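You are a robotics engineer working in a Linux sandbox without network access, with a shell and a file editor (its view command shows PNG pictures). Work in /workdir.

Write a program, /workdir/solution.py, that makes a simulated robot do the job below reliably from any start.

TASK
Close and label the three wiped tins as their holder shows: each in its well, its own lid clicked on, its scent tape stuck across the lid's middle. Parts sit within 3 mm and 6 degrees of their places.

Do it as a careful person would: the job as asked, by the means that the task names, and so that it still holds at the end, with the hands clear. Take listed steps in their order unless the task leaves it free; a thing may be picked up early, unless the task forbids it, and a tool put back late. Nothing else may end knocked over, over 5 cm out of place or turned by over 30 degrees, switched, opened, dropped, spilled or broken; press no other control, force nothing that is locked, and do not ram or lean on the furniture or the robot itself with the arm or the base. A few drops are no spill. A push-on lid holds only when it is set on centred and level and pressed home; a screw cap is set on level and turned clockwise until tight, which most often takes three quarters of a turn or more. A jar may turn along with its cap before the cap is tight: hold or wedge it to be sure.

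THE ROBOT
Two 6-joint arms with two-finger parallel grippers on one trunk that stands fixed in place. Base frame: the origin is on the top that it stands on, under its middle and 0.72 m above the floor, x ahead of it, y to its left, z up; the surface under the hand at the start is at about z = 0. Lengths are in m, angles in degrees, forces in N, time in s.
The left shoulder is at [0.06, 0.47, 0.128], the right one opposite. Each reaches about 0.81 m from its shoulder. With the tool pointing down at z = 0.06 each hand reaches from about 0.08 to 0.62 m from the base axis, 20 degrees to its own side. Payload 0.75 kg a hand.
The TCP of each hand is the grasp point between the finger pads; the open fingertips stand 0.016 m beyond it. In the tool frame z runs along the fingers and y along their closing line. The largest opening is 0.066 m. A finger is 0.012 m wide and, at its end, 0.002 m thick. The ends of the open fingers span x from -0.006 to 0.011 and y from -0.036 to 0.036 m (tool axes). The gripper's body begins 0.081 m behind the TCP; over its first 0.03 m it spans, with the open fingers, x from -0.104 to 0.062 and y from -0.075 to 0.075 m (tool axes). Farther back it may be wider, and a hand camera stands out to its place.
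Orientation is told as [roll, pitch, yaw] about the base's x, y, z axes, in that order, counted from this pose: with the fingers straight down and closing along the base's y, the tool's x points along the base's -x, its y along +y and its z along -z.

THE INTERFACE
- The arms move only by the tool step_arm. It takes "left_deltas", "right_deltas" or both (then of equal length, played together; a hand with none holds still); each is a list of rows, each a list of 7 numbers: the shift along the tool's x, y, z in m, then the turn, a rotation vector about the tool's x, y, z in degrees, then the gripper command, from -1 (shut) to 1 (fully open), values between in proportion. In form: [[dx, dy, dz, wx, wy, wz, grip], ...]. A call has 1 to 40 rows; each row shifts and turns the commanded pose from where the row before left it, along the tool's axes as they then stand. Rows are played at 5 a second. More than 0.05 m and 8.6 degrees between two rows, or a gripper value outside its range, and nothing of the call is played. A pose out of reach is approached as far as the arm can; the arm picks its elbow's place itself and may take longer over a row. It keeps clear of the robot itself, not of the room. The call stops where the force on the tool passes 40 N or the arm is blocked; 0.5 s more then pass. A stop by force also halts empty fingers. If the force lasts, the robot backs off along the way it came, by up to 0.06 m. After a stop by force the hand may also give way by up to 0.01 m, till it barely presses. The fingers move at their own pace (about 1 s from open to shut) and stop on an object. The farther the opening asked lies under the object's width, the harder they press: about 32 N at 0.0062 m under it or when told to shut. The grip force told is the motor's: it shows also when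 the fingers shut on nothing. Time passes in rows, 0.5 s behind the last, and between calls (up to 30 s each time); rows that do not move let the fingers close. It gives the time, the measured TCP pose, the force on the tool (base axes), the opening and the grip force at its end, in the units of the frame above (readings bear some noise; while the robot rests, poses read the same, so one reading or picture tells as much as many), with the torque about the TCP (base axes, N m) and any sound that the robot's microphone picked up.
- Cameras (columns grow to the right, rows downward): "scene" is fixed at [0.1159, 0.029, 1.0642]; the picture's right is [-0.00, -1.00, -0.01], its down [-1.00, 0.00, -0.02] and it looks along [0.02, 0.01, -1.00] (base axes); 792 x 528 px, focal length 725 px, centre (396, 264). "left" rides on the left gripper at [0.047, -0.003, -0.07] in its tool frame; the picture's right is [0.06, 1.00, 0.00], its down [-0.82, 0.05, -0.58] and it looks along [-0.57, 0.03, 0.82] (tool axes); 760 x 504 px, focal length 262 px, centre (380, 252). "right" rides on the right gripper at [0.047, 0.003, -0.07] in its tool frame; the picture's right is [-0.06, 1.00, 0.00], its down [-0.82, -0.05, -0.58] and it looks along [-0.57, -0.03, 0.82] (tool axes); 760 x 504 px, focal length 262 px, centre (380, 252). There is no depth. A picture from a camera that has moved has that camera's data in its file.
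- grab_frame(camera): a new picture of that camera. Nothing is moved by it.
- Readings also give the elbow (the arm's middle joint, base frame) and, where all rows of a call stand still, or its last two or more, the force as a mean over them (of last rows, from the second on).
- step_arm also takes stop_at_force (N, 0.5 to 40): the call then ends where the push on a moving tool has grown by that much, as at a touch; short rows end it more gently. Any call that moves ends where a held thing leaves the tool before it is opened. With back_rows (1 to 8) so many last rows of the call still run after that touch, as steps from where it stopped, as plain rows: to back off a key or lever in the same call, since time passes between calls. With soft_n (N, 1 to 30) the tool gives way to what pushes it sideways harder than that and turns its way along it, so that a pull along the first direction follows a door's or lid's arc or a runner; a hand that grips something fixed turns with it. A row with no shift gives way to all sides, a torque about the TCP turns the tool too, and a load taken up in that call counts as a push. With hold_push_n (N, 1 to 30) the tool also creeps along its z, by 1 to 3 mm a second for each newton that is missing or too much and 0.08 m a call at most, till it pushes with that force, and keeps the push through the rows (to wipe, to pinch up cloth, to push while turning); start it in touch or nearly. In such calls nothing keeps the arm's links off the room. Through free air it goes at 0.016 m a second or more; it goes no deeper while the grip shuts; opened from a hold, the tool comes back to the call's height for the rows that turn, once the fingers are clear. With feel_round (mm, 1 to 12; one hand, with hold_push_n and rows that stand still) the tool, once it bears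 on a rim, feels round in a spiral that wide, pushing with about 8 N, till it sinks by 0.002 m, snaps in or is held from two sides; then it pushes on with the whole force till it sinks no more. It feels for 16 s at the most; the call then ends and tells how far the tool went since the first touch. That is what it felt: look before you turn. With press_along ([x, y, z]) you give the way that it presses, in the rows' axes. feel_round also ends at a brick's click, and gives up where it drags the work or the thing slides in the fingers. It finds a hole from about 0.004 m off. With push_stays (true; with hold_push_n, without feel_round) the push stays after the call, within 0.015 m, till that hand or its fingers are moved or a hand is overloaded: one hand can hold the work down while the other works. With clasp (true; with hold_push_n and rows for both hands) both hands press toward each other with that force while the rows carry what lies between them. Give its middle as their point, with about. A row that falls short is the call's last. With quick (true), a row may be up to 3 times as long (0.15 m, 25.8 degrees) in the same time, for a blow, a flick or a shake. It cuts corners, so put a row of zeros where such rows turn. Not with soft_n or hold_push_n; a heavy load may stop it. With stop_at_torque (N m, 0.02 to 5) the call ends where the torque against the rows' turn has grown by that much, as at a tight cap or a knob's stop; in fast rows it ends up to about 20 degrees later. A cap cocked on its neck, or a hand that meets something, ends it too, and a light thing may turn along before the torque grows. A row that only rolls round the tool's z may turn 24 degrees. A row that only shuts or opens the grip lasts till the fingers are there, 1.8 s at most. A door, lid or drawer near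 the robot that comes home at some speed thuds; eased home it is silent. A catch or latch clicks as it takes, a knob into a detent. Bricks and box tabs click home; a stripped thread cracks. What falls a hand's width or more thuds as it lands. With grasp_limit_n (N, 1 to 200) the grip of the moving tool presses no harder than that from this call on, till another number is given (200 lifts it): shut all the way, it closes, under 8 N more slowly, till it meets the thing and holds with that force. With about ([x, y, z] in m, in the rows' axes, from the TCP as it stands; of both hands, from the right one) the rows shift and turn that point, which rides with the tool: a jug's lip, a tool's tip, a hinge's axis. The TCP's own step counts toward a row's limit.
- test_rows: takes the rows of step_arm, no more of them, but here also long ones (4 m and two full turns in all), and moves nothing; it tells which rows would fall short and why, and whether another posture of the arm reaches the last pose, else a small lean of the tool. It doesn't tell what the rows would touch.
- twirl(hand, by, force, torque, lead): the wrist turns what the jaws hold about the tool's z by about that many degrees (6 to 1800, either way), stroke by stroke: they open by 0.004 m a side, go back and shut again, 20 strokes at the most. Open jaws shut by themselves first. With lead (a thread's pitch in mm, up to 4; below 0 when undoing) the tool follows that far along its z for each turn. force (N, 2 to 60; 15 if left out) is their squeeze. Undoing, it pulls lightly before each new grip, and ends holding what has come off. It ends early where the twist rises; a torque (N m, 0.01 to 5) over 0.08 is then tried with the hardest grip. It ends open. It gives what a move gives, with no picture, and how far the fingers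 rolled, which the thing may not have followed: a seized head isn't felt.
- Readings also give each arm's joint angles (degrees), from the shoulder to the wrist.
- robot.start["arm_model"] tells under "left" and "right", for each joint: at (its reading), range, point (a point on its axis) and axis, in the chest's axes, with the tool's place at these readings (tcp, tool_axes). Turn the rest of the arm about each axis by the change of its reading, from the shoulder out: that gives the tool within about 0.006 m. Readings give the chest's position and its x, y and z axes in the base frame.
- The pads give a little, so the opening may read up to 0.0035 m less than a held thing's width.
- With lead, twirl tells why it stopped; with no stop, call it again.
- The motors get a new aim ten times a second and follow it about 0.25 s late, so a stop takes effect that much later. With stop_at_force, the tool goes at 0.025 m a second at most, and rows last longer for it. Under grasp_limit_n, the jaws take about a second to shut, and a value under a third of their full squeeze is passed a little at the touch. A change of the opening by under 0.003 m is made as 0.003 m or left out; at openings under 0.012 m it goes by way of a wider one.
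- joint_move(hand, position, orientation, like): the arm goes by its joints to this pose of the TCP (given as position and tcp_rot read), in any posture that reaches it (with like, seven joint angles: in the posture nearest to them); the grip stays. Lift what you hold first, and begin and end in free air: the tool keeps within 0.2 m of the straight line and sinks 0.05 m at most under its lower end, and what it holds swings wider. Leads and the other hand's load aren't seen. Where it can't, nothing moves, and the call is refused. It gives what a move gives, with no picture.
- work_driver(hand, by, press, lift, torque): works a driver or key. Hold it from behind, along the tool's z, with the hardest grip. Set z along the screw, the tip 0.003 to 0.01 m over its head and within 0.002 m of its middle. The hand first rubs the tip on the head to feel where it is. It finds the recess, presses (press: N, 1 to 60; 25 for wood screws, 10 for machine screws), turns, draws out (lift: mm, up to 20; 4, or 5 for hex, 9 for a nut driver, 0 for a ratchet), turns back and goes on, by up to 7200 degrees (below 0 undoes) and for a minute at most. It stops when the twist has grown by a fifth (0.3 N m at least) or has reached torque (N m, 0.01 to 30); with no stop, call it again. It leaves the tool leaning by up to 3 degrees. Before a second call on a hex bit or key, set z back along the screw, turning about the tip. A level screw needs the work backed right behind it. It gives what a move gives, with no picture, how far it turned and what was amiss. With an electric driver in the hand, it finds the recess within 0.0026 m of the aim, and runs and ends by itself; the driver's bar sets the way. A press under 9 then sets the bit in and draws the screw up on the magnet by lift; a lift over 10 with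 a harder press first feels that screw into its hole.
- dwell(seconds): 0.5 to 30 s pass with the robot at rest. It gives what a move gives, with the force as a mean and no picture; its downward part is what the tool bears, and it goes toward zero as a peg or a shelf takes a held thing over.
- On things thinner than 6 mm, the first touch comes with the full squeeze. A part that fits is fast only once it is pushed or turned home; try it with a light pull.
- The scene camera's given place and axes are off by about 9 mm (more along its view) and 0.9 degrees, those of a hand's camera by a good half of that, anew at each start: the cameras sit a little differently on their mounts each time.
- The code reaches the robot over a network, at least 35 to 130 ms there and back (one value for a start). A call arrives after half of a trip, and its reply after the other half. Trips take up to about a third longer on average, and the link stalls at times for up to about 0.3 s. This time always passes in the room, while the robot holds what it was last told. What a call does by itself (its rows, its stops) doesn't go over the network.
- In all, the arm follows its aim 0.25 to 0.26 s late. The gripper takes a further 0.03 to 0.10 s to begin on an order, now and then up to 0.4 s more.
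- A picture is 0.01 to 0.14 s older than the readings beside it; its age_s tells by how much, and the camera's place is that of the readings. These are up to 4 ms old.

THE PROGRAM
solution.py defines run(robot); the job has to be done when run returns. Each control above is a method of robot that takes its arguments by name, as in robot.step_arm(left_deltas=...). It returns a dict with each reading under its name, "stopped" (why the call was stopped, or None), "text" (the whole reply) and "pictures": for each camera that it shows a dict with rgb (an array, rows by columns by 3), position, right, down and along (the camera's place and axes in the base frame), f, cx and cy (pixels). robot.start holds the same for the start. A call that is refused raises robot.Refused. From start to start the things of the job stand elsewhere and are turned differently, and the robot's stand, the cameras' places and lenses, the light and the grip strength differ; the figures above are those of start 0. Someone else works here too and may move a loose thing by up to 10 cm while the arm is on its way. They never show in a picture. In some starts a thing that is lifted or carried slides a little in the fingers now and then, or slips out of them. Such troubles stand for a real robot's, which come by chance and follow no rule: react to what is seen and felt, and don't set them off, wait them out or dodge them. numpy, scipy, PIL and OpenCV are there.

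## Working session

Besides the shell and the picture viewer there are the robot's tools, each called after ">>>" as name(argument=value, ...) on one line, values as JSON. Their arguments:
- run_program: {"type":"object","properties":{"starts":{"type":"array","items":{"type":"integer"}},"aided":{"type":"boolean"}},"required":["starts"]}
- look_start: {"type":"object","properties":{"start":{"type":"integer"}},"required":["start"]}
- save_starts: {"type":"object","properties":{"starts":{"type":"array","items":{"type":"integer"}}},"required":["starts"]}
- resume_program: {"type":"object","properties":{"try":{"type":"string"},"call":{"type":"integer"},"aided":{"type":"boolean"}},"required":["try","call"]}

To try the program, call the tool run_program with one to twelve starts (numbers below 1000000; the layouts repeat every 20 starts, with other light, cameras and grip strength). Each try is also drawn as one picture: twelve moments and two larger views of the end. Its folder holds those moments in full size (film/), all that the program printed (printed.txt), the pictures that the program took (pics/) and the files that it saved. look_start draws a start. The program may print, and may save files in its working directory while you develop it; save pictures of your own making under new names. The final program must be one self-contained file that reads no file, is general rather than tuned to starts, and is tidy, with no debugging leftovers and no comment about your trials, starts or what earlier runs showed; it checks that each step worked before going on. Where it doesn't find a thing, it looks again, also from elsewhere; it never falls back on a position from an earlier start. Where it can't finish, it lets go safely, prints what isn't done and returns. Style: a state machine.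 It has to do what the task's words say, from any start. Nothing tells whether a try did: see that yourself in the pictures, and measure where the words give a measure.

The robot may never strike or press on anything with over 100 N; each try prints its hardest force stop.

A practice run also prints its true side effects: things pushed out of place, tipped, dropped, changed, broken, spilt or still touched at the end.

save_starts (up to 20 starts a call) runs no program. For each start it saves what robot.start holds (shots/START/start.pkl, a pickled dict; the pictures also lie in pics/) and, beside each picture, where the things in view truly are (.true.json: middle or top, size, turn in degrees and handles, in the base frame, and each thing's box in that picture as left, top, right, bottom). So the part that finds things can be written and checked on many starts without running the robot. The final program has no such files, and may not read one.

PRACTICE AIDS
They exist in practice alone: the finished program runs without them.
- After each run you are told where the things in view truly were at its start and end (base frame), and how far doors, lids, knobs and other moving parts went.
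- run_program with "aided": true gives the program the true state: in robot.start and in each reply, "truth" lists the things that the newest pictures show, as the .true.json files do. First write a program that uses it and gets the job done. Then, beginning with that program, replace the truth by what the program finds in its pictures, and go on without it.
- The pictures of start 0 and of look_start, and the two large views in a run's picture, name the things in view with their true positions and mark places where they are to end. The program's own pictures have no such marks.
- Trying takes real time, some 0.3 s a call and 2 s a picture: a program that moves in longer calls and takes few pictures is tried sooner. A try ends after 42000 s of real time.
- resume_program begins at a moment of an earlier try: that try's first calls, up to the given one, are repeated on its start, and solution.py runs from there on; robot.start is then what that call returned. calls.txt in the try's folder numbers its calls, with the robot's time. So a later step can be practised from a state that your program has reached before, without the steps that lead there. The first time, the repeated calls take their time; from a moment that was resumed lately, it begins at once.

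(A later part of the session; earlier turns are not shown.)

```bash
cd /workdir && ls -la . dev src runs && cat src/p1_geom.py
```

```text
.:
total 48
drwxr-xr-x  9 agent agent 4096 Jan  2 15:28 .
drwxr-xr-x 22 root  root  4096 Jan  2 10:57 ..
drwxr-xr-x  2 agent agent 4096 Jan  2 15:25 dev
drwxr-xr-x  2 agent agent 4096 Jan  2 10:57 pics
drwxr-xr-x 15 agent agent 4096 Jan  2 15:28 runs
drwxr-xr-x 22 agent agent 4096 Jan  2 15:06 shots
-rw-r--r--  1 agent agent 6228 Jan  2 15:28 solution.py
drwxr-xr-x  2 agent agent 4096 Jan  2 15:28 src
drwxr-xr-x  3 agent agent 4096 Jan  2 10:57 start0
drwxr-xr-x  2 agent agent 4096 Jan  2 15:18 tmp

dev:
total 72
drwxr-xr-x 2 agent agent 4096 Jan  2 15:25 .
drwxr-xr-x 9 agent agent 4096 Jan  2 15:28 ..
-rw-r--r-- 1 agent agent 4246 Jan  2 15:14 a1.py
-rw-r--r-- 1 agent agent 1584 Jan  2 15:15 a2.py
-rw-r--r-- 1 agent agent 1233 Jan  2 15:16 a3.py
-rw-r--r-- 1 agent agent 3152 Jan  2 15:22 a4.py
-rw-r--r-- 1 agent agent  232 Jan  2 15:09 crop.py
-rw-r--r-- 1 agent agent  813 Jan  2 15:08 e1.py
-rw-r--r-- 1 agent agent 1650 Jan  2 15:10 e2.py
-rw-r--r-- 1 agent agent  788 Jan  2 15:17 e3.py
-rw-r--r-- 1 agent agent 1360 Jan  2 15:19 e4.py
-rw-r--r-- 1 agent agent 2286 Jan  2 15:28 e5.py
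-rw-r--r-- 1 agent agent 3942 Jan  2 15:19 lib0.py
-rw-r--r-- 1 agent agent  655 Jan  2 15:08 mont.py
-rw-r--r-- 1 agent agent  322 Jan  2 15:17 show.py
-rw-r--r-- 1 agent agent 5979 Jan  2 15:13 vis0.py

runs:
total 60
drwxr-xr-x 15 agent agent 4096 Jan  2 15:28 .
drwxr-xr-x  9 agent agent 4096 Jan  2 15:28 ..
drwxr-xr-x  3 agent agent 4096 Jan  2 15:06 002_start1
drwxr-xr-x  4 agent agent 4096 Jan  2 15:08 003_start0
drwxr-xr-x  4 agent agent 4096 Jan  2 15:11 004_start0
drwxr-xr-x  4 agent agent 4096 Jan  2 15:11 004_start3
drwxr-xr-x  4 agent agent 4096 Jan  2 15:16 005_start0
drwxr-xr-x  4 agent agent 4096 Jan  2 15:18 006_start0
drwxr-xr-x  4 agent agent 4096 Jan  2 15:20 007_start0
drwxr-xr-x  4 agent agent 4096 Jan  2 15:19 007_start5
drwxr-xr-x  4 agent agent 4096 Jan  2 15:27 008_start1
drwxr-xr-x  4 agent agent 4096 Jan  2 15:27 008_start17
drwxr-xr-x  4 agent agent 4096 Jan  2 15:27 008_start20
drwxr-xr-x  4 agent agent 4096 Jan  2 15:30 009_start1
drwxr-xr-x  4 agent agent 4096 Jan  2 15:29 009_start20

src:
total 28
drwxr-xr-x 2 agent agent  4096 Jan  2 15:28 .
drwxr-xr-x 9 agent agent  4096 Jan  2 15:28 ..
-rw-r--r-- 1 agent agent  4437 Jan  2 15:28 p1_geom.py
-rw-r--r-- 1 agent agent 11559 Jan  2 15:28 p2_vision.py
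"""Close and label three tins as their holder shows.

The left hand seats each tin and clicks its lid on, the right hand brings the tape, and the left hand rubs it down.
The arms' readings are some millimetres and degrees off, so every fine move is made from a hand camera's picture:
edge models of the things are fitted to it, and a Kalman filter learns the arms' errors along with the things' places.
"""
import itertools

import cv2
import numpy as np
from scipy.spatial.transform import Rotation

UP = np.array([0.0, 0.0, 1.0])
DOWNWARD = np.diag([-1.0, 1.0, -1.0])      # tool axes with the fingers straight down
TIP = np.array([0.0032, 0.0, 0.016])       # middle of the fingertips, from the TCP
OPEN = 0.066

HOLDER_TOP, HOLDER_HALF = 0.022, (0.125, 0.05)
WELL_X, WELL_Y, WELL_RADIUS, WELL_FLOOR = (-0.08, 0.0, 0.08), 0.0127, 0.0293, 0.012
LEGEND_X, LEGEND_Y = 0.1228, (-0.0477, -0.0233)
DOT_X, DOT_Y = -0.0277, -0.0355            # a legend's colour dot, from its well's x
TRAY_FLOOR = 0.004
TIN_HEIGHT, TIN_RADIUS, RIM_RADII = 0.038, 0.028, (0.0263, 0.0272)
LID_HEIGHT, LID_RADIUS, BEAD_RADII = 0.012, 0.029, (0.0228, 0.025)
BLOCK_TOP, BLOCK_HALF = 0.0703, (0.075, 0.03)
TAPE_LENGTH, TAPE_WIDTH = 0.048, 0.018


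# ---------------------------------------------------------------- geometry

def turn(vector):
    return Rotation.from_rotvec(vector).as_matrix()


def about(axis, degrees):
    return Rotation.from_euler(axis, degrees, degrees=True).as_matrix()


def rotvec(matrix):
    return Rotation.from_matrix(matrix).as_rotvec()


def skew(v):
    return np.array([[0, -v[2], v[1]], [v[2], 0, -v[0]], [-v[1], v[0], 0]])


def norm(v):
    return float(np.linalg.norm(v))


def orthonormal(columns):
    u, _, vt = np.linalg.svd(np.array(columns, float).T)
    return u @ vt


class Pose:
    """A position and axes. A twist is a shift and a rotation vector about the position, both in the outer frame."""

    def __init__(self, p=(0, 0, 0), R=np.eye(3)):
        self.p, self.R = np.array(p, float), np.array(R, float)

    def __matmul__(self, other):
        return Pose(self.p + self.R @ other.p, self.R @ other.R)

    def __call__(self, points):
        return np.asarray(points, float) @ self.R.T + self.p

    def inverse(self):
        return Pose(-self.R.T @ self.p, self.R.T)

    def shifted(self, shift):
        return Pose(self.p + shift, self.R)

    def twisted(self, twist):
        return Pose(self.p + twist[:3], turn(twist[3:]) @ self.R)

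    def twist_to(self, other):
        return np.r_[other.p - self.p, rotvec(other.R @ self.R.T)]

    @property
    def yaw(self):
        return float(np.degrees(np.arctan2(self.R[1, 0], self.R[0, 0])))

    @property
    def tilt(self):
        return float(np.degrees(np.arccos(np.clip(self.R[2, 2], -1, 1))))


def flat(x, y, z, yaw=0.0):
    return Pose((x, y, z), about("z", yaw))


class Chain:
    """An arm's kinematics, from its six joints to the TCP."""

    def __init__(self, model, chest):
        self.used = [i for i, axis in enumerate(model["axis"]) if np.any(axis)]
        axes = np.array(model["axis"])[self.used]
        self.axes = axes / np.linalg.norm(axes, axis=1, keepdims=True)
        self.points = np.array(model["point"])[self.used] + chest
        self.rest = np.radians(model["at"])[self.used]
        self.limits = np.radians(model["range"])[self.used].T
        self.tool = Pose(np.array(model["tcp"]) + chest, orthonormal(model["tool_axes"]))

    def forward(self, q):
        """The TCP's pose, its Jacobian, and the joints' places."""
        link, axes, points = Pose(), [], []
        for axis, point, R in zip(self.axes, self.points, turn(self.axes * (q - self.rest)[:, None])):
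            axes.append(link.R @ axis)
            points.append(link(point))
            link = link @ Pose(point - R @ point, R)
        tcp, axes, points = link @ self.tool, np.array(axes), np.array(points)
        return tcp, np.vstack([np.cross(axes, tcp.p - points).T, axes.T]), points

    def inverse(self, goal, q):
        """The joints nearest to q for that pose of the TCP, and the error left."""
        for _ in range(40):
            tcp, J, _ = self.forward(q)
            error = tcp.twist_to(goal)
            if norm(error) < 1e-6:
                break
            step = np.linalg.solve(J.T @ J + 1e-5 * np.eye(6), J.T @ error)
            q = q + step / max(1.0, np.abs(step).max() / 0.3)
        return q, norm(error)
```

```bash
cd /workdir && cat src/p2_vision.py
```

```text
# ---------------------------------------------------------------- edge models

class Edges:
    """Points on a thing's edges with their tangents; sign is +1 where the left side is the brighter, 0 if unknown."""

    def __init__(self, points, tangents, sign=0):
        self.points, self.tangents = points, tangents
        self.sign = np.zeros(len(points)) + sign

    def __add__(self, other):
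        return Edges(np.vstack([self.points, other.points]), np.vstack([self.tangents, other.tangents]),
                     np.r_[self.sign, other.sign])

    def __getitem__(self, keep):
        return Edges(self.points[keep], self.tangents[keep], self.sign[keep])

    def placed(self, pose):
        return Edges(pose(self.points), self.tangents @ pose.R.T, self.sign)


def line(a, b, count, sign=0):
    a, b = np.array(a, float), np.array(b, float)
    share = (np.arange(count)[:, None] + 0.5) / count
    return Edges(a + (b - a) * share, np.tile((b - a) / norm(b - a), (count, 1)), sign)


def circle(radius, count, centre=(0, 0, 0)):
    angle = np.arange(count) * 2 * np.pi / count
    cos, sin = np.cos(angle), np.sin(angle)
    return Edges(np.c_[cos, sin, 0 * cos] * radius + centre, np.c_[-sin, cos, 0 * cos])


def rectangle(x0, x1, y0, y1, along, across, sign):
    return (line((x0, y0, 0), (x1, y0, 0), along, sign) + line((x1, y0, 0), (x1, y1, 0), across, sign)
            + line((x1, y1, 0), (x0, y1, 0), along, sign) + line((x0, y1, 0), (x0, y0, 0), across, sign))


def holder_edges():
    x, y = HOLDER_HALF
    edges = rectangle(-LEGEND_X, LEGEND_X, *LEGEND_Y, 60, 14, 1) + line((x, y, 0), (-x, y, 0), 60)
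    edges += line((x, -0.02, 0), (x, y, 0), 24) + line((-x, y, 0), (-x, -0.02, 0), 24)
    for well in WELL_X:
        edges += circle(WELL_RADIUS, 56, (well, WELL_Y, 0))
    return edges


def finger_corners(side, width):
    """A finger's two tip corners in the tool frame, and the ways its outer and inner edges run back from them."""
    y = side * (width / 2 + 0.0001)
    return (np.array([0.0084, y, 0.016]), np.array([-0.002, y, 0.016]),
            np.array([0.178, side * 0.517, -1]), np.array([-0.353, side * 0.097, -1]))


def finger_edges(side, width):
    a, b, outer, inner = finger_corners(side, width)
    return (line(a + outer * 0.028, a + outer * 0.002, 30, side) + line(a + (b - a) * 0.12, b + (a - b) * 0.12, 14, side)
            + line(b + inner * 0.002, b + inner * 0.045, 30, side))


HOLDER_EDGES = holder_edges()
TIN_EDGES = circle(RIM_RADII[0], 90) + circle(RIM_RADII[1], 90)
LID_EDGES = circle(BEAD_RADII[0], 90) + circle(BEAD_RADII[1], 90)
TAPE_EDGES = rectangle(-TAPE_LENGTH / 2, TAPE_LENGTH / 2, -TAPE_WIDTH / 2, TAPE_WIDTH / 2, 32, 16, 1)


# ---------------------------------------------------------------- pictures

class Fit:
    """A fitted pose, the information matrix of its twist, and how many of the edge points in view agree with it."""

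    def __init__(self, pose, information, agreeing, visible):
        self.pose, self.information, self.agreeing, self.visible = pose, information, agreeing, visible
        self.quality = agreeing / max(visible, 1)


def sample(image, pixels, interpolation=cv2.INTER_LINEAR):
    pixels = np.clip(pixels, -99, 9999).astype(np.float32)
    return cv2.remap(image, pixels[..., 0], pixels[..., 1], interpolation)


class View:
    """A picture, its camera's pose, and a mask of the pixels that are free of the robot and of things in front."""

    def __init__(self, picture):
        self.rgb = np.ascontiguousarray(picture["rgb"], np.uint8)
        self.image = cv2.GaussianBlur(np.sqrt(self.rgb.astype(np.float32) + 4), (0, 0), 0.7)
        self.camera = Pose(picture["position"], orthonormal([picture[k] for k in ("right", "down", "along")]))
        self.focal, self.centre = picture["f"], np.array([picture["cx"], picture["cy"]]) - 0.5
        self.free = np.pad(np.ones(np.subtract(self.rgb.shape[:2], 8), np.uint8), 4)

    def project(self, points):
        local = (np.asarray(points) - self.camera.p) @ self.camera.R
        return local[..., :2] / np.maximum(local[..., 2:], 1e-3) * self.focal + self.centre

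    def hide(self, points, margin=3):
        hull = cv2.convexHull(np.clip(self.project(points), -9999, 9999).astype(np.int32))
        cv2.fillConvexPoly(self.free, hull, 0)
        cv2.polylines(self.free, [hull], True, 0, 2 * margin + 1)

    def sees(self, points):
        return sample(self.free, self.project(points)[None], cv2.INTER_NEAREST)[0] > 0

    def plan(self, pose, half_x, half_y, step):
        """The picture as it falls on the pose's xy plane (columns along x, rows along y), and where that is valid."""
        x, y = (np.arange(-round(half / step), round(half / step) + 1) * step for half in (half_x, half_y))
        pixels = self.project(pose(np.stack(np.broadcast_arrays(x[None], y[:, None], 0.0), -1)))
        magnified = self.focal * step / norm(pose.p - self.camera.p)
        rgb = cv2.GaussianBlur(self.rgb, (0, 0), 0.4 * magnified) if magnified > 1.5 else self.rgb
        return sample(rgb, pixels).astype(np.float32), sample(self.free, pixels, cv2.INTER_NEAREST)

    def find_edges(self, edges, reach):
        """For each edge point the best step in the picture across it: pixel, normal, whether found, whether in view."""
        pixels = self.project(edges.points)
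        along = self.project(edges.points + edges.tangents * 1e-4) - pixels
        along /= np.linalg.norm(along, axis=1, keepdims=True) + 1e-12
        normal = np.c_[along[:, 1], -along[:, 0]]
        offsets = np.arange(-reach - 1, reach + 1.01, 0.5)
        across = pixels[:, None] + normal[:, None] * offsets[None, :, None]
        profile = sum(sample(self.image, across + k * along[:, None], cv2.INTER_CUBIC) for k in (-1, 0, 1)) / 3
        slope, offsets = profile[:, 2:] - profile[:, :-2], offsets[1:-1]
        strength = np.linalg.norm(slope, axis=2) * (edges.sign[:, None] * slope.sum(2) >= 0)
        peaks = (strength[:, 1:-1] >= strength[:, :-2]) & (strength[:, 1:-1] > strength[:, 2:])
        score = peaks * strength[:, 1:-1] * np.exp(-0.5 * (offsets[1:-1] / reach) ** 2)
        best, each = score.argmax(1) + 1, np.arange(len(pixels))
        before, top, after = (strength[each, best + k] for k in (-1, 0, 1))
        offset = offsets[best] + 0.25 * (before - after) / np.minimum(before - 2 * top + after, -1e-6)
        visible = self.sees(edges.points)
        return pixels + normal * offset[:, None], normal, visible & (score.max(1) > 0.12), visible

    def fit(self, edges, pose, sigma, reaches, prior=None):
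        """Move the pose until the edges lie on the picture's; sigma is how far each twist part may leave the prior."""
        prior, stiffness = prior or pose, np.diag(1 / np.square(sigma))
        for reach in reaches:
            target, normal, found, visible = self.find_edges(edges.placed(pose), reach)
            if found.sum() < 12:
                return Fit(pose, np.zeros((6, 6)), 0, visible.sum())
            target, normal, local_points = target[found], normal[found], edges.points[found]
            for round_ in range(4):
                points = pose(local_points)
                error = ((self.project(points) - target) * normal).sum(1)
                local = (points - self.camera.p) @ self.camera.R
                gradient = np.c_[normal, -(normal * local[:, :2]).sum(1) / local[:, 2]] * self.focal / local[:, 2:]
                gradient = gradient @ self.camera.R.T
                J = np.c_[gradient, np.cross(points - pose.p, gradient)]
                scale = max(reach / (2 + 1.5 * round_), 0.5)
                weight = 1 / (scale ** 2 + error ** 2) / 8      # neighbouring points err alike
                information = J.T @ (J * weight[:, None])
                pull = J.T @ (weight * error) + stiffness @ prior.twist_to(pose)
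                pose = pose.twisted(-np.linalg.solve(information + stiffness, pull))
        return Fit(pose, information, float(np.exp(-(error / 0.8) ** 2).sum()), visible.sum())


def spread(shift, height, tilt, yaw):
    return np.array([shift, shift, height, np.radians(tilt), np.radians(tilt), np.radians(yaw)])


def correlate(image, valid, template):
    """Normalised correlation of a template with the valid part of an image, for each place of the template's middle."""
    def total(a, b):
        return cv2.filter2D(a, -1, b, borderType=cv2.BORDER_CONSTANT)

    valid, ones = valid.astype(np.float32), np.ones(template.shape[:2], np.float32)
    count = np.maximum(total(valid, ones), 1)
    product = image_power = template_power = 0
    for a, b in zip(cv2.split(image), cv2.split(template)):
        a = (a - a.mean()) * valid
        sum_a, sum_b = total(a, ones), total(valid, b)
        product += total(a, b) - sum_a * sum_b / count
        image_power += total(a * a, ones) - sum_a ** 2 / count
        template_power += total(valid, b * b) - sum_b ** 2 / count
    return product / np.sqrt(np.maximum(image_power, 1e-2) * np.maximum(template_power, 1e-2)) * (count / ones.size) ** 0.3


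def peaks_of(score, count, apart):
    """The best local maxima of a score map: value, and column and row from the map's middle."""
    rows, columns = np.nonzero(score >= cv2.dilate(score, np.ones((2 * apart + 1, 2 * apart + 1))))
    order = np.argsort(-score[rows, columns])[:count]
    middle = (np.array(score.shape[::-1]) - 1) / 2
    return [(float(score[rows[i], columns[i]]), np.array([columns[i], rows[i]]) - middle) for i in order]


def shade_and_warmth(rgb):
    """Two channels that tell the things apart under any light: log brightness, and red against blue."""
    log = np.log(rgb + 12)
    return np.dstack([log.mean(2), log[..., 0] - log[..., 2]]).astype(np.float32)


def paint(half_x, half_y, step, ground, patches):
    """A plan view in shade and warmth: a ground, and patches given as a test on x and y with their colour."""
    x, y = np.meshgrid(*(np.arange(-round(half / step), round(half / step) + 1) * step for half in (half_x, half_y)))
    rgb = np.zeros(x.shape + (3,), np.float32) + ground
    for inside, colour in patches:
        rgb[inside(x, y)] = colour
    return shade_and_warmth(rgb)


WOOD, DARK_WOOD, WELL_SHADE, PAPER, LINER = (175, 120, 70), (95, 65, 50), (70, 50, 40), (195, 185, 180), (105, 108, 108)


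def holder_template(step):
    return paint(HOLDER_HALF[0] + 0.012, HOLDER_HALF[1] + 0.012, step, WOOD, [
        (lambda x, y: (abs(x) < HOLDER_HALF[0]) & (abs(y) < HOLDER_HALF[1]), DARK_WOOD),
        (lambda x, y: np.min([np.hypot(x - well, y - WELL_Y) for well in WELL_X], 0) < WELL_RADIUS, WELL_SHADE),
        (lambda x, y: (abs(x) < LEGEND_X) & (y > LEGEND_Y[0]) & (y < LEGEND_Y[1]), PAPER)])


def search_plan(view, template, guess, reach, yaws, step, count=1):
    """Poses near the guess at which the template best matches the picture's plan view, best first, with their scores."""
    template = cv2.GaussianBlur(template, (0, 0), 1.0)
    half_y, half_x = np.array(template.shape[:2]) * step / 2
    found = []
    for yaw in yaws:
        frame = guess @ flat(0, 0, 0, yaw)
        rgb, valid = view.plan(frame, half_x + reach, half_y + reach, step)
        score = correlate(cv2.GaussianBlur(shade_and_warmth(rgb), (0, 0), 1.0), cv2.erode(valid, np.ones((3, 3))), template)
        rows, columns = np.array(template.shape[:2]) // 2
        for value, place in peaks_of(score[rows:-rows, columns:-columns], count, 4):
            found.append((value, frame @ Pose((*place * step, 0))))
    return sorted(found, key=lambda item: -item[0])[:count]
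```

```bash
cd /workdir && cat dev/lib0.py; cat dev/a4.py; cat dev/mont.py dev/show.py
```

```text
import numpy as np, pickle, time
from scipy.spatial.transform import Rotation as Rot
R0 = np.diag([-1., 1., -1.])
def rpy2R(r): return Rot.from_euler('xyz', r, degrees=True).as_matrix() @ R0
def R2rpy(R): return Rot.from_matrix(R @ R0).as_euler('xyz', degrees=True)
VERB = [True]
class Arm:
    def __init__(s, robot, side):
        s.robot, s.side = robot, side
        s.read(robot.start); s.cp, s.cR = s.p.copy(), s.R.copy(); s.g = 1.0
    def read(s, r):
        s.r = r; LAST.update(r)
        s.p = np.array(r[s.side + '_position']); s.R = rpy2R(r[s.side + '_tcp_rot'])
        s.f = np.array(r[s.side + '_contact_force']); s.w = r[s.side + '_width']
    def rows(s, p, R, g, step=0.04, turn=8., hold=0):
        p = np.array(p, float)
        rv = Rot.from_matrix(s.cR.T @ R).as_rotvec()
        n = max(1, int(np.ceil(max(np.linalg.norm(p - s.cp) / step, np.degrees(np.linalg.norm(rv)) / turn))))
        out = []; Rc = s.cR
        for i in range(n):
            out.append([*(Rc.T @ (p - s.cp) / n), *np.degrees(rv / n), g]); Rc = Rc @ Rot.from_rotvec(rv / n).as_matrix()
        out += [[0, 0, 0, 0, 0, 0, g]] * hold
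        return [[float(v) for v in r] for r in out]
    def go(s, p=None, R=None, g=None, step=0.04, turn=8., hold=0, tag='', **kw):
        p = s.cp if p is None else np.array(p, float); R = s.cR if R is None else R; g = s.g if g is None else g
        rows = s.rows(p, R, g, step, turn, hold)
        for i in range(0, len(rows), 40):
            r = s.robot.step_arm(**{s.side + '_deltas': rows[i:i + 40]}, **kw)
        s.cp, s.cR, s.g = p.copy(), R.copy(), g
        s.read(r)
        if VERB[0]: print(f"{tag} {s.side} t={r['t']} cmd {np.round(p*1000,1)} err {np.round((s.p-p)*1000,1)} rerr {np.round(np.degrees(Rot.from_matrix(s.R@R.T).as_rotvec()),1)} f {s.f} w {s.w} gf {r[s.side+'_gripper_force']} stop {r['stopped']}")
        return r
LAST = {}
def snap(robot, cam, name):
    r = robot.grab_frame(camera=cam)
    pickle.dump(dict(pic=r['pictures'][cam], truth=r.get('truth'), read={k: v for k, v in LAST.items() if k not in ('pictures', 'truth')}, cam=cam), open(name + '.pkl', 'wb'))
    return r
def truth(r, name):
    T = r['truth']
    if isinstance(T, dict): T = T['things']
    return [t for t in T if t['name'] == name]
def Rax(a, d): return Rot.from_euler(a, d, degrees=True).as_matrix()
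def tapeR(yaw, t, phi=0): return Rax('z', yaw) @ Rax('y', -(90 - t)) @ Rax('z', 90) @ R0 @ Rax('y', phi)
def settle(A, p, R=None, n=3, tol=0.0006, **kw):
    p = np.array(p, float)
    A.go(p + getattr(A, 'off', 0), R, hold=1, **kw)
    for i in range(n):
        if np.linalg.norm(A.p - p) < tol: break
        A.go(A.cp + p - A.p, hold=1)
    A.off = A.cp - p
    print('   settled', np.round((A.p - p) * 1000, 1))
class Chain:
    def __init__(s, start, side):
        m = start['arm_model'][side]; o = np.array(start['chest position'])
        keep = [i for i, a in enumerate(m['axis']) if np.any(a)]; s.keep = keep
        s.axis = np.array(m['axis'])[keep]; s.axis /= np.linalg.norm(s.axis, axis=1, keepdims=True)
        s.point = np.array(m['point'])[keep] + o; s.q0 = np.radians(m['at'])[keep]
        s.tcp = np.array(m['tcp']) + o; u, _, v = np.linalg.svd(np.array(m['tool_axes']).T); s.R = u @ v
    def fk(s, q):
        R = np.eye(3); t = np.zeros(3); ax = []; pt = []
        for a, p, Q in zip(s.axis, s.point, Rot.from_rotvec(s.axis * (q - s.q0)[:, None]).as_matrix()):
            ax.append(R @ a); pt.append(R @ p + t); t = R @ (p - Q @ p) + t; R = R @ Q
        p = R @ s.tcp + t; ax = np.array(ax)
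        return p, R @ s.R, np.vstack([np.cross(ax, p - np.array(pt)).T, ax.T])
    def ik(s, p, R, q):
        q = q.copy()
        for i in range(30):
            a, B, J = s.fk(q); e = np.r_[p - a, Rot.from_matrix(R @ B.T).as_rotvec()]
            if abs(e).max() < 1e-6: break
            q += np.clip(np.linalg.solve(J.T @ J + 1e-6 * np.eye(6), J.T @ e), -.3, .3)
        return q
import sys; sys.path.insert(0,'dev')
from vis0 import *
def toolcam(pic,read,side):
    c=Cam(pic); R=rpy2R(read[side+'_tcp_rot']); c.p=R.T@(c.p-read[side+'_position']); c.R=R.T@c.R; return c
def fingers(g,w):
    xa,xb,ya,yb,ox,oy,ix,iy=g; parts=[];sg=[]
    for s in (-1,1):
        A=np.array([xa,s*(w/2+ya),.016]);B=np.array([xb,s*(w/2+yb),.016])
        parts+=[seg(A+np.array([ox,s*oy,-1])*.028,A+np.array([ox,s*oy,-1])*.002,30),seg(A+(B-A)*.12,B+(A-B)*.12,14),seg(B+np.array([ix,s*iy,-1])*.002,B+np.array([ix,s*iy,-1])*.045,30)]; sg+=[-s]*74
    P,T=cat(parts); return P,T,np.array(sg)
g=np.array([.0045,-.0045,0.0005,0,.1,.5,-.1,0])
views=[]
for side in ('left','right'):
  M=[]
  for i in range(20):
    d=load(f'shots/{i}/start.pkl'); c=toolcam(d['pictures'][side],d,side); M.append(np.r_[c.p,Rot.from_matrix(c.R).as_rotvec()]); views.append([c,d[side+'_width'],(side,i)])
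  print(side,np.round(np.mean(M,0),5),np.round(np.std(M,0),5))
for i in (0,3):
  for n in ['g0','g1','g2','h00','h04','h09','t03']:
    d=load(f'runs/004_start{i}/{n}.pkl'); views.append([toolcam(d['pic'],d['read'],'left'),d['read']['left_width'],('left',i)])
def acquire(c,w,g):
    P,T,sg=fingers(g,w); v=cv2.GaussianBlur(np.clip(c.rgb.max(2).astype(np.float32),45,90),(0,0),1.5)
    p0=c.p.copy(); best=(-1e9,)
    for dz in np.arange(-.014,.0141,.002):
        c.p=p0+c.R[:,2]*dz; uv,t,n=normals(c,P,T); n=n*sg[:,None]
        D=np.stack(np.meshgrid(np.arange(-40,41,2),np.arange(-40,41,2)),-1).reshape(-1,1,2)
        f=lambda q: cv2.remap(v,q[...,0].astype(np.float32),q[...,1].astype(np.float32),cv2.INTER_LINEAR)
        s=(f(uv+3*n+D)-f(uv-3*n+D)).sum(1); k=s.argmax()
        if s[k]>best[0]: best=(s[k],c.p-c.R[:,:2]@D[k,0]*(.085+dz)/c.f)
    c.p=best[1]
out=[]
for v in views:
    c,w,key=v; prep(c); v.append((c.p.copy(),c.R.copy()))
for rep in range(4):
    obs=[]
    for c,w,key,base in views:
        c.p,c.R=base[0].copy(),base[1].copy(); acquire(c,w,g); P,T,sg=fingers(g,w)
        for reach in ([14,10,6] if rep<2 else [5,3,2]):
            uv,t,n=normals(c,P,T); q,ok,st=search(c,uv,t,n,reach,sg); p1=c.p.copy()
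            def res(x):
                c.p=p1+x; return ((c.proj(P[ok])-q[ok])*n[ok]).sum(1)
            r=least_squares(res,np.zeros(3),loss='cauchy',f_scale=reach/4,x_scale=.001); res(r.x)
        obs.append((q,ok,n))
    keys=sorted(set(v[2] for v in views)); x0=np.r_[g,np.zeros(6*len(keys))]
    for c,w,key,base in views: k=8+6*keys.index(key); x0[k:k+3]=c.p-base[0]
    def res(x):
        o=[]
        for (c,w,key,base),(q,ok,n) in zip(views,obs):
            k=8+6*keys.index(key); moved(c,x[k:k+6],*base); P=fingers(x[:8],w)[0]
            e=((c.proj(P[ok])-q[ok])*n[ok]).sum(1); o.append(np.arcsinh(e*2)/2)
        return np.concatenate(o+[(x[8:].reshape(-1,6)/np.array([.003]*3+[.006]*3)).ravel()])
    r=least_squares(res,x0,x_scale='jac',max_nfev=10); res(r.x); g=r.x[:8]; X=r.x[8:].reshape(-1,6)
    print(np.round(g,5).tolist(),np.median(abs(r.fun)),np.round(X.mean(0),4),np.round(X.std(0),4))
mont([draw(c,fingers(g,w)[0],2)[320:640,400:1140] for c,w,key,base in [views[i] for i in (0,7,25,41,44,49)]],'tmp/v.png',2)
import sys, cv2, numpy as np
def mont(ims, out, cols=2, scale=1.0):
    ims=[cv2.imread(i) if isinstance(i,str) else i for i in ims]
    h=max(i.shape[0] for i in ims); w=max(i.shape[1] for i in ims)
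    ims=[np.pad(i,((0,h-i.shape[0]),(0,w-i.shape[1]),(0,0))) for i in ims]
    while len(ims)%cols: ims.append(np.zeros_like(ims[0]))
    M=np.vstack([np.hstack(ims[j:j+cols]) for j in range(0,len(ims),cols)])
    if scale!=1: M=cv2.resize(M,None,fx=scale,fy=scale,interpolation=cv2.INTER_AREA if scale<1 else cv2.INTER_CUBIC)
    cv2.imwrite(out,M)
if __name__=='__main__':
    mont(sys.argv[3:],'/workdir/tmp/v.png',int(sys.argv[1]),float(sys.argv[2]))
import sys; sys.path.insert(0,'/workdir/dev')
from vis0 import *
# show.py run cols scale x0 y0 x1 y1 names...
r='/workdir/runs/'+sys.argv[1]+'/'; b=list(map(int,sys.argv[4:8]))
mont([crop(load(r+n+'.pkl')['pic']['rgb'][...,::-1].copy(),*b,float(sys.argv[3])) for n in sys.argv[8:]],'/workdir/tmp/v.png',int(sys.argv[2]))
```

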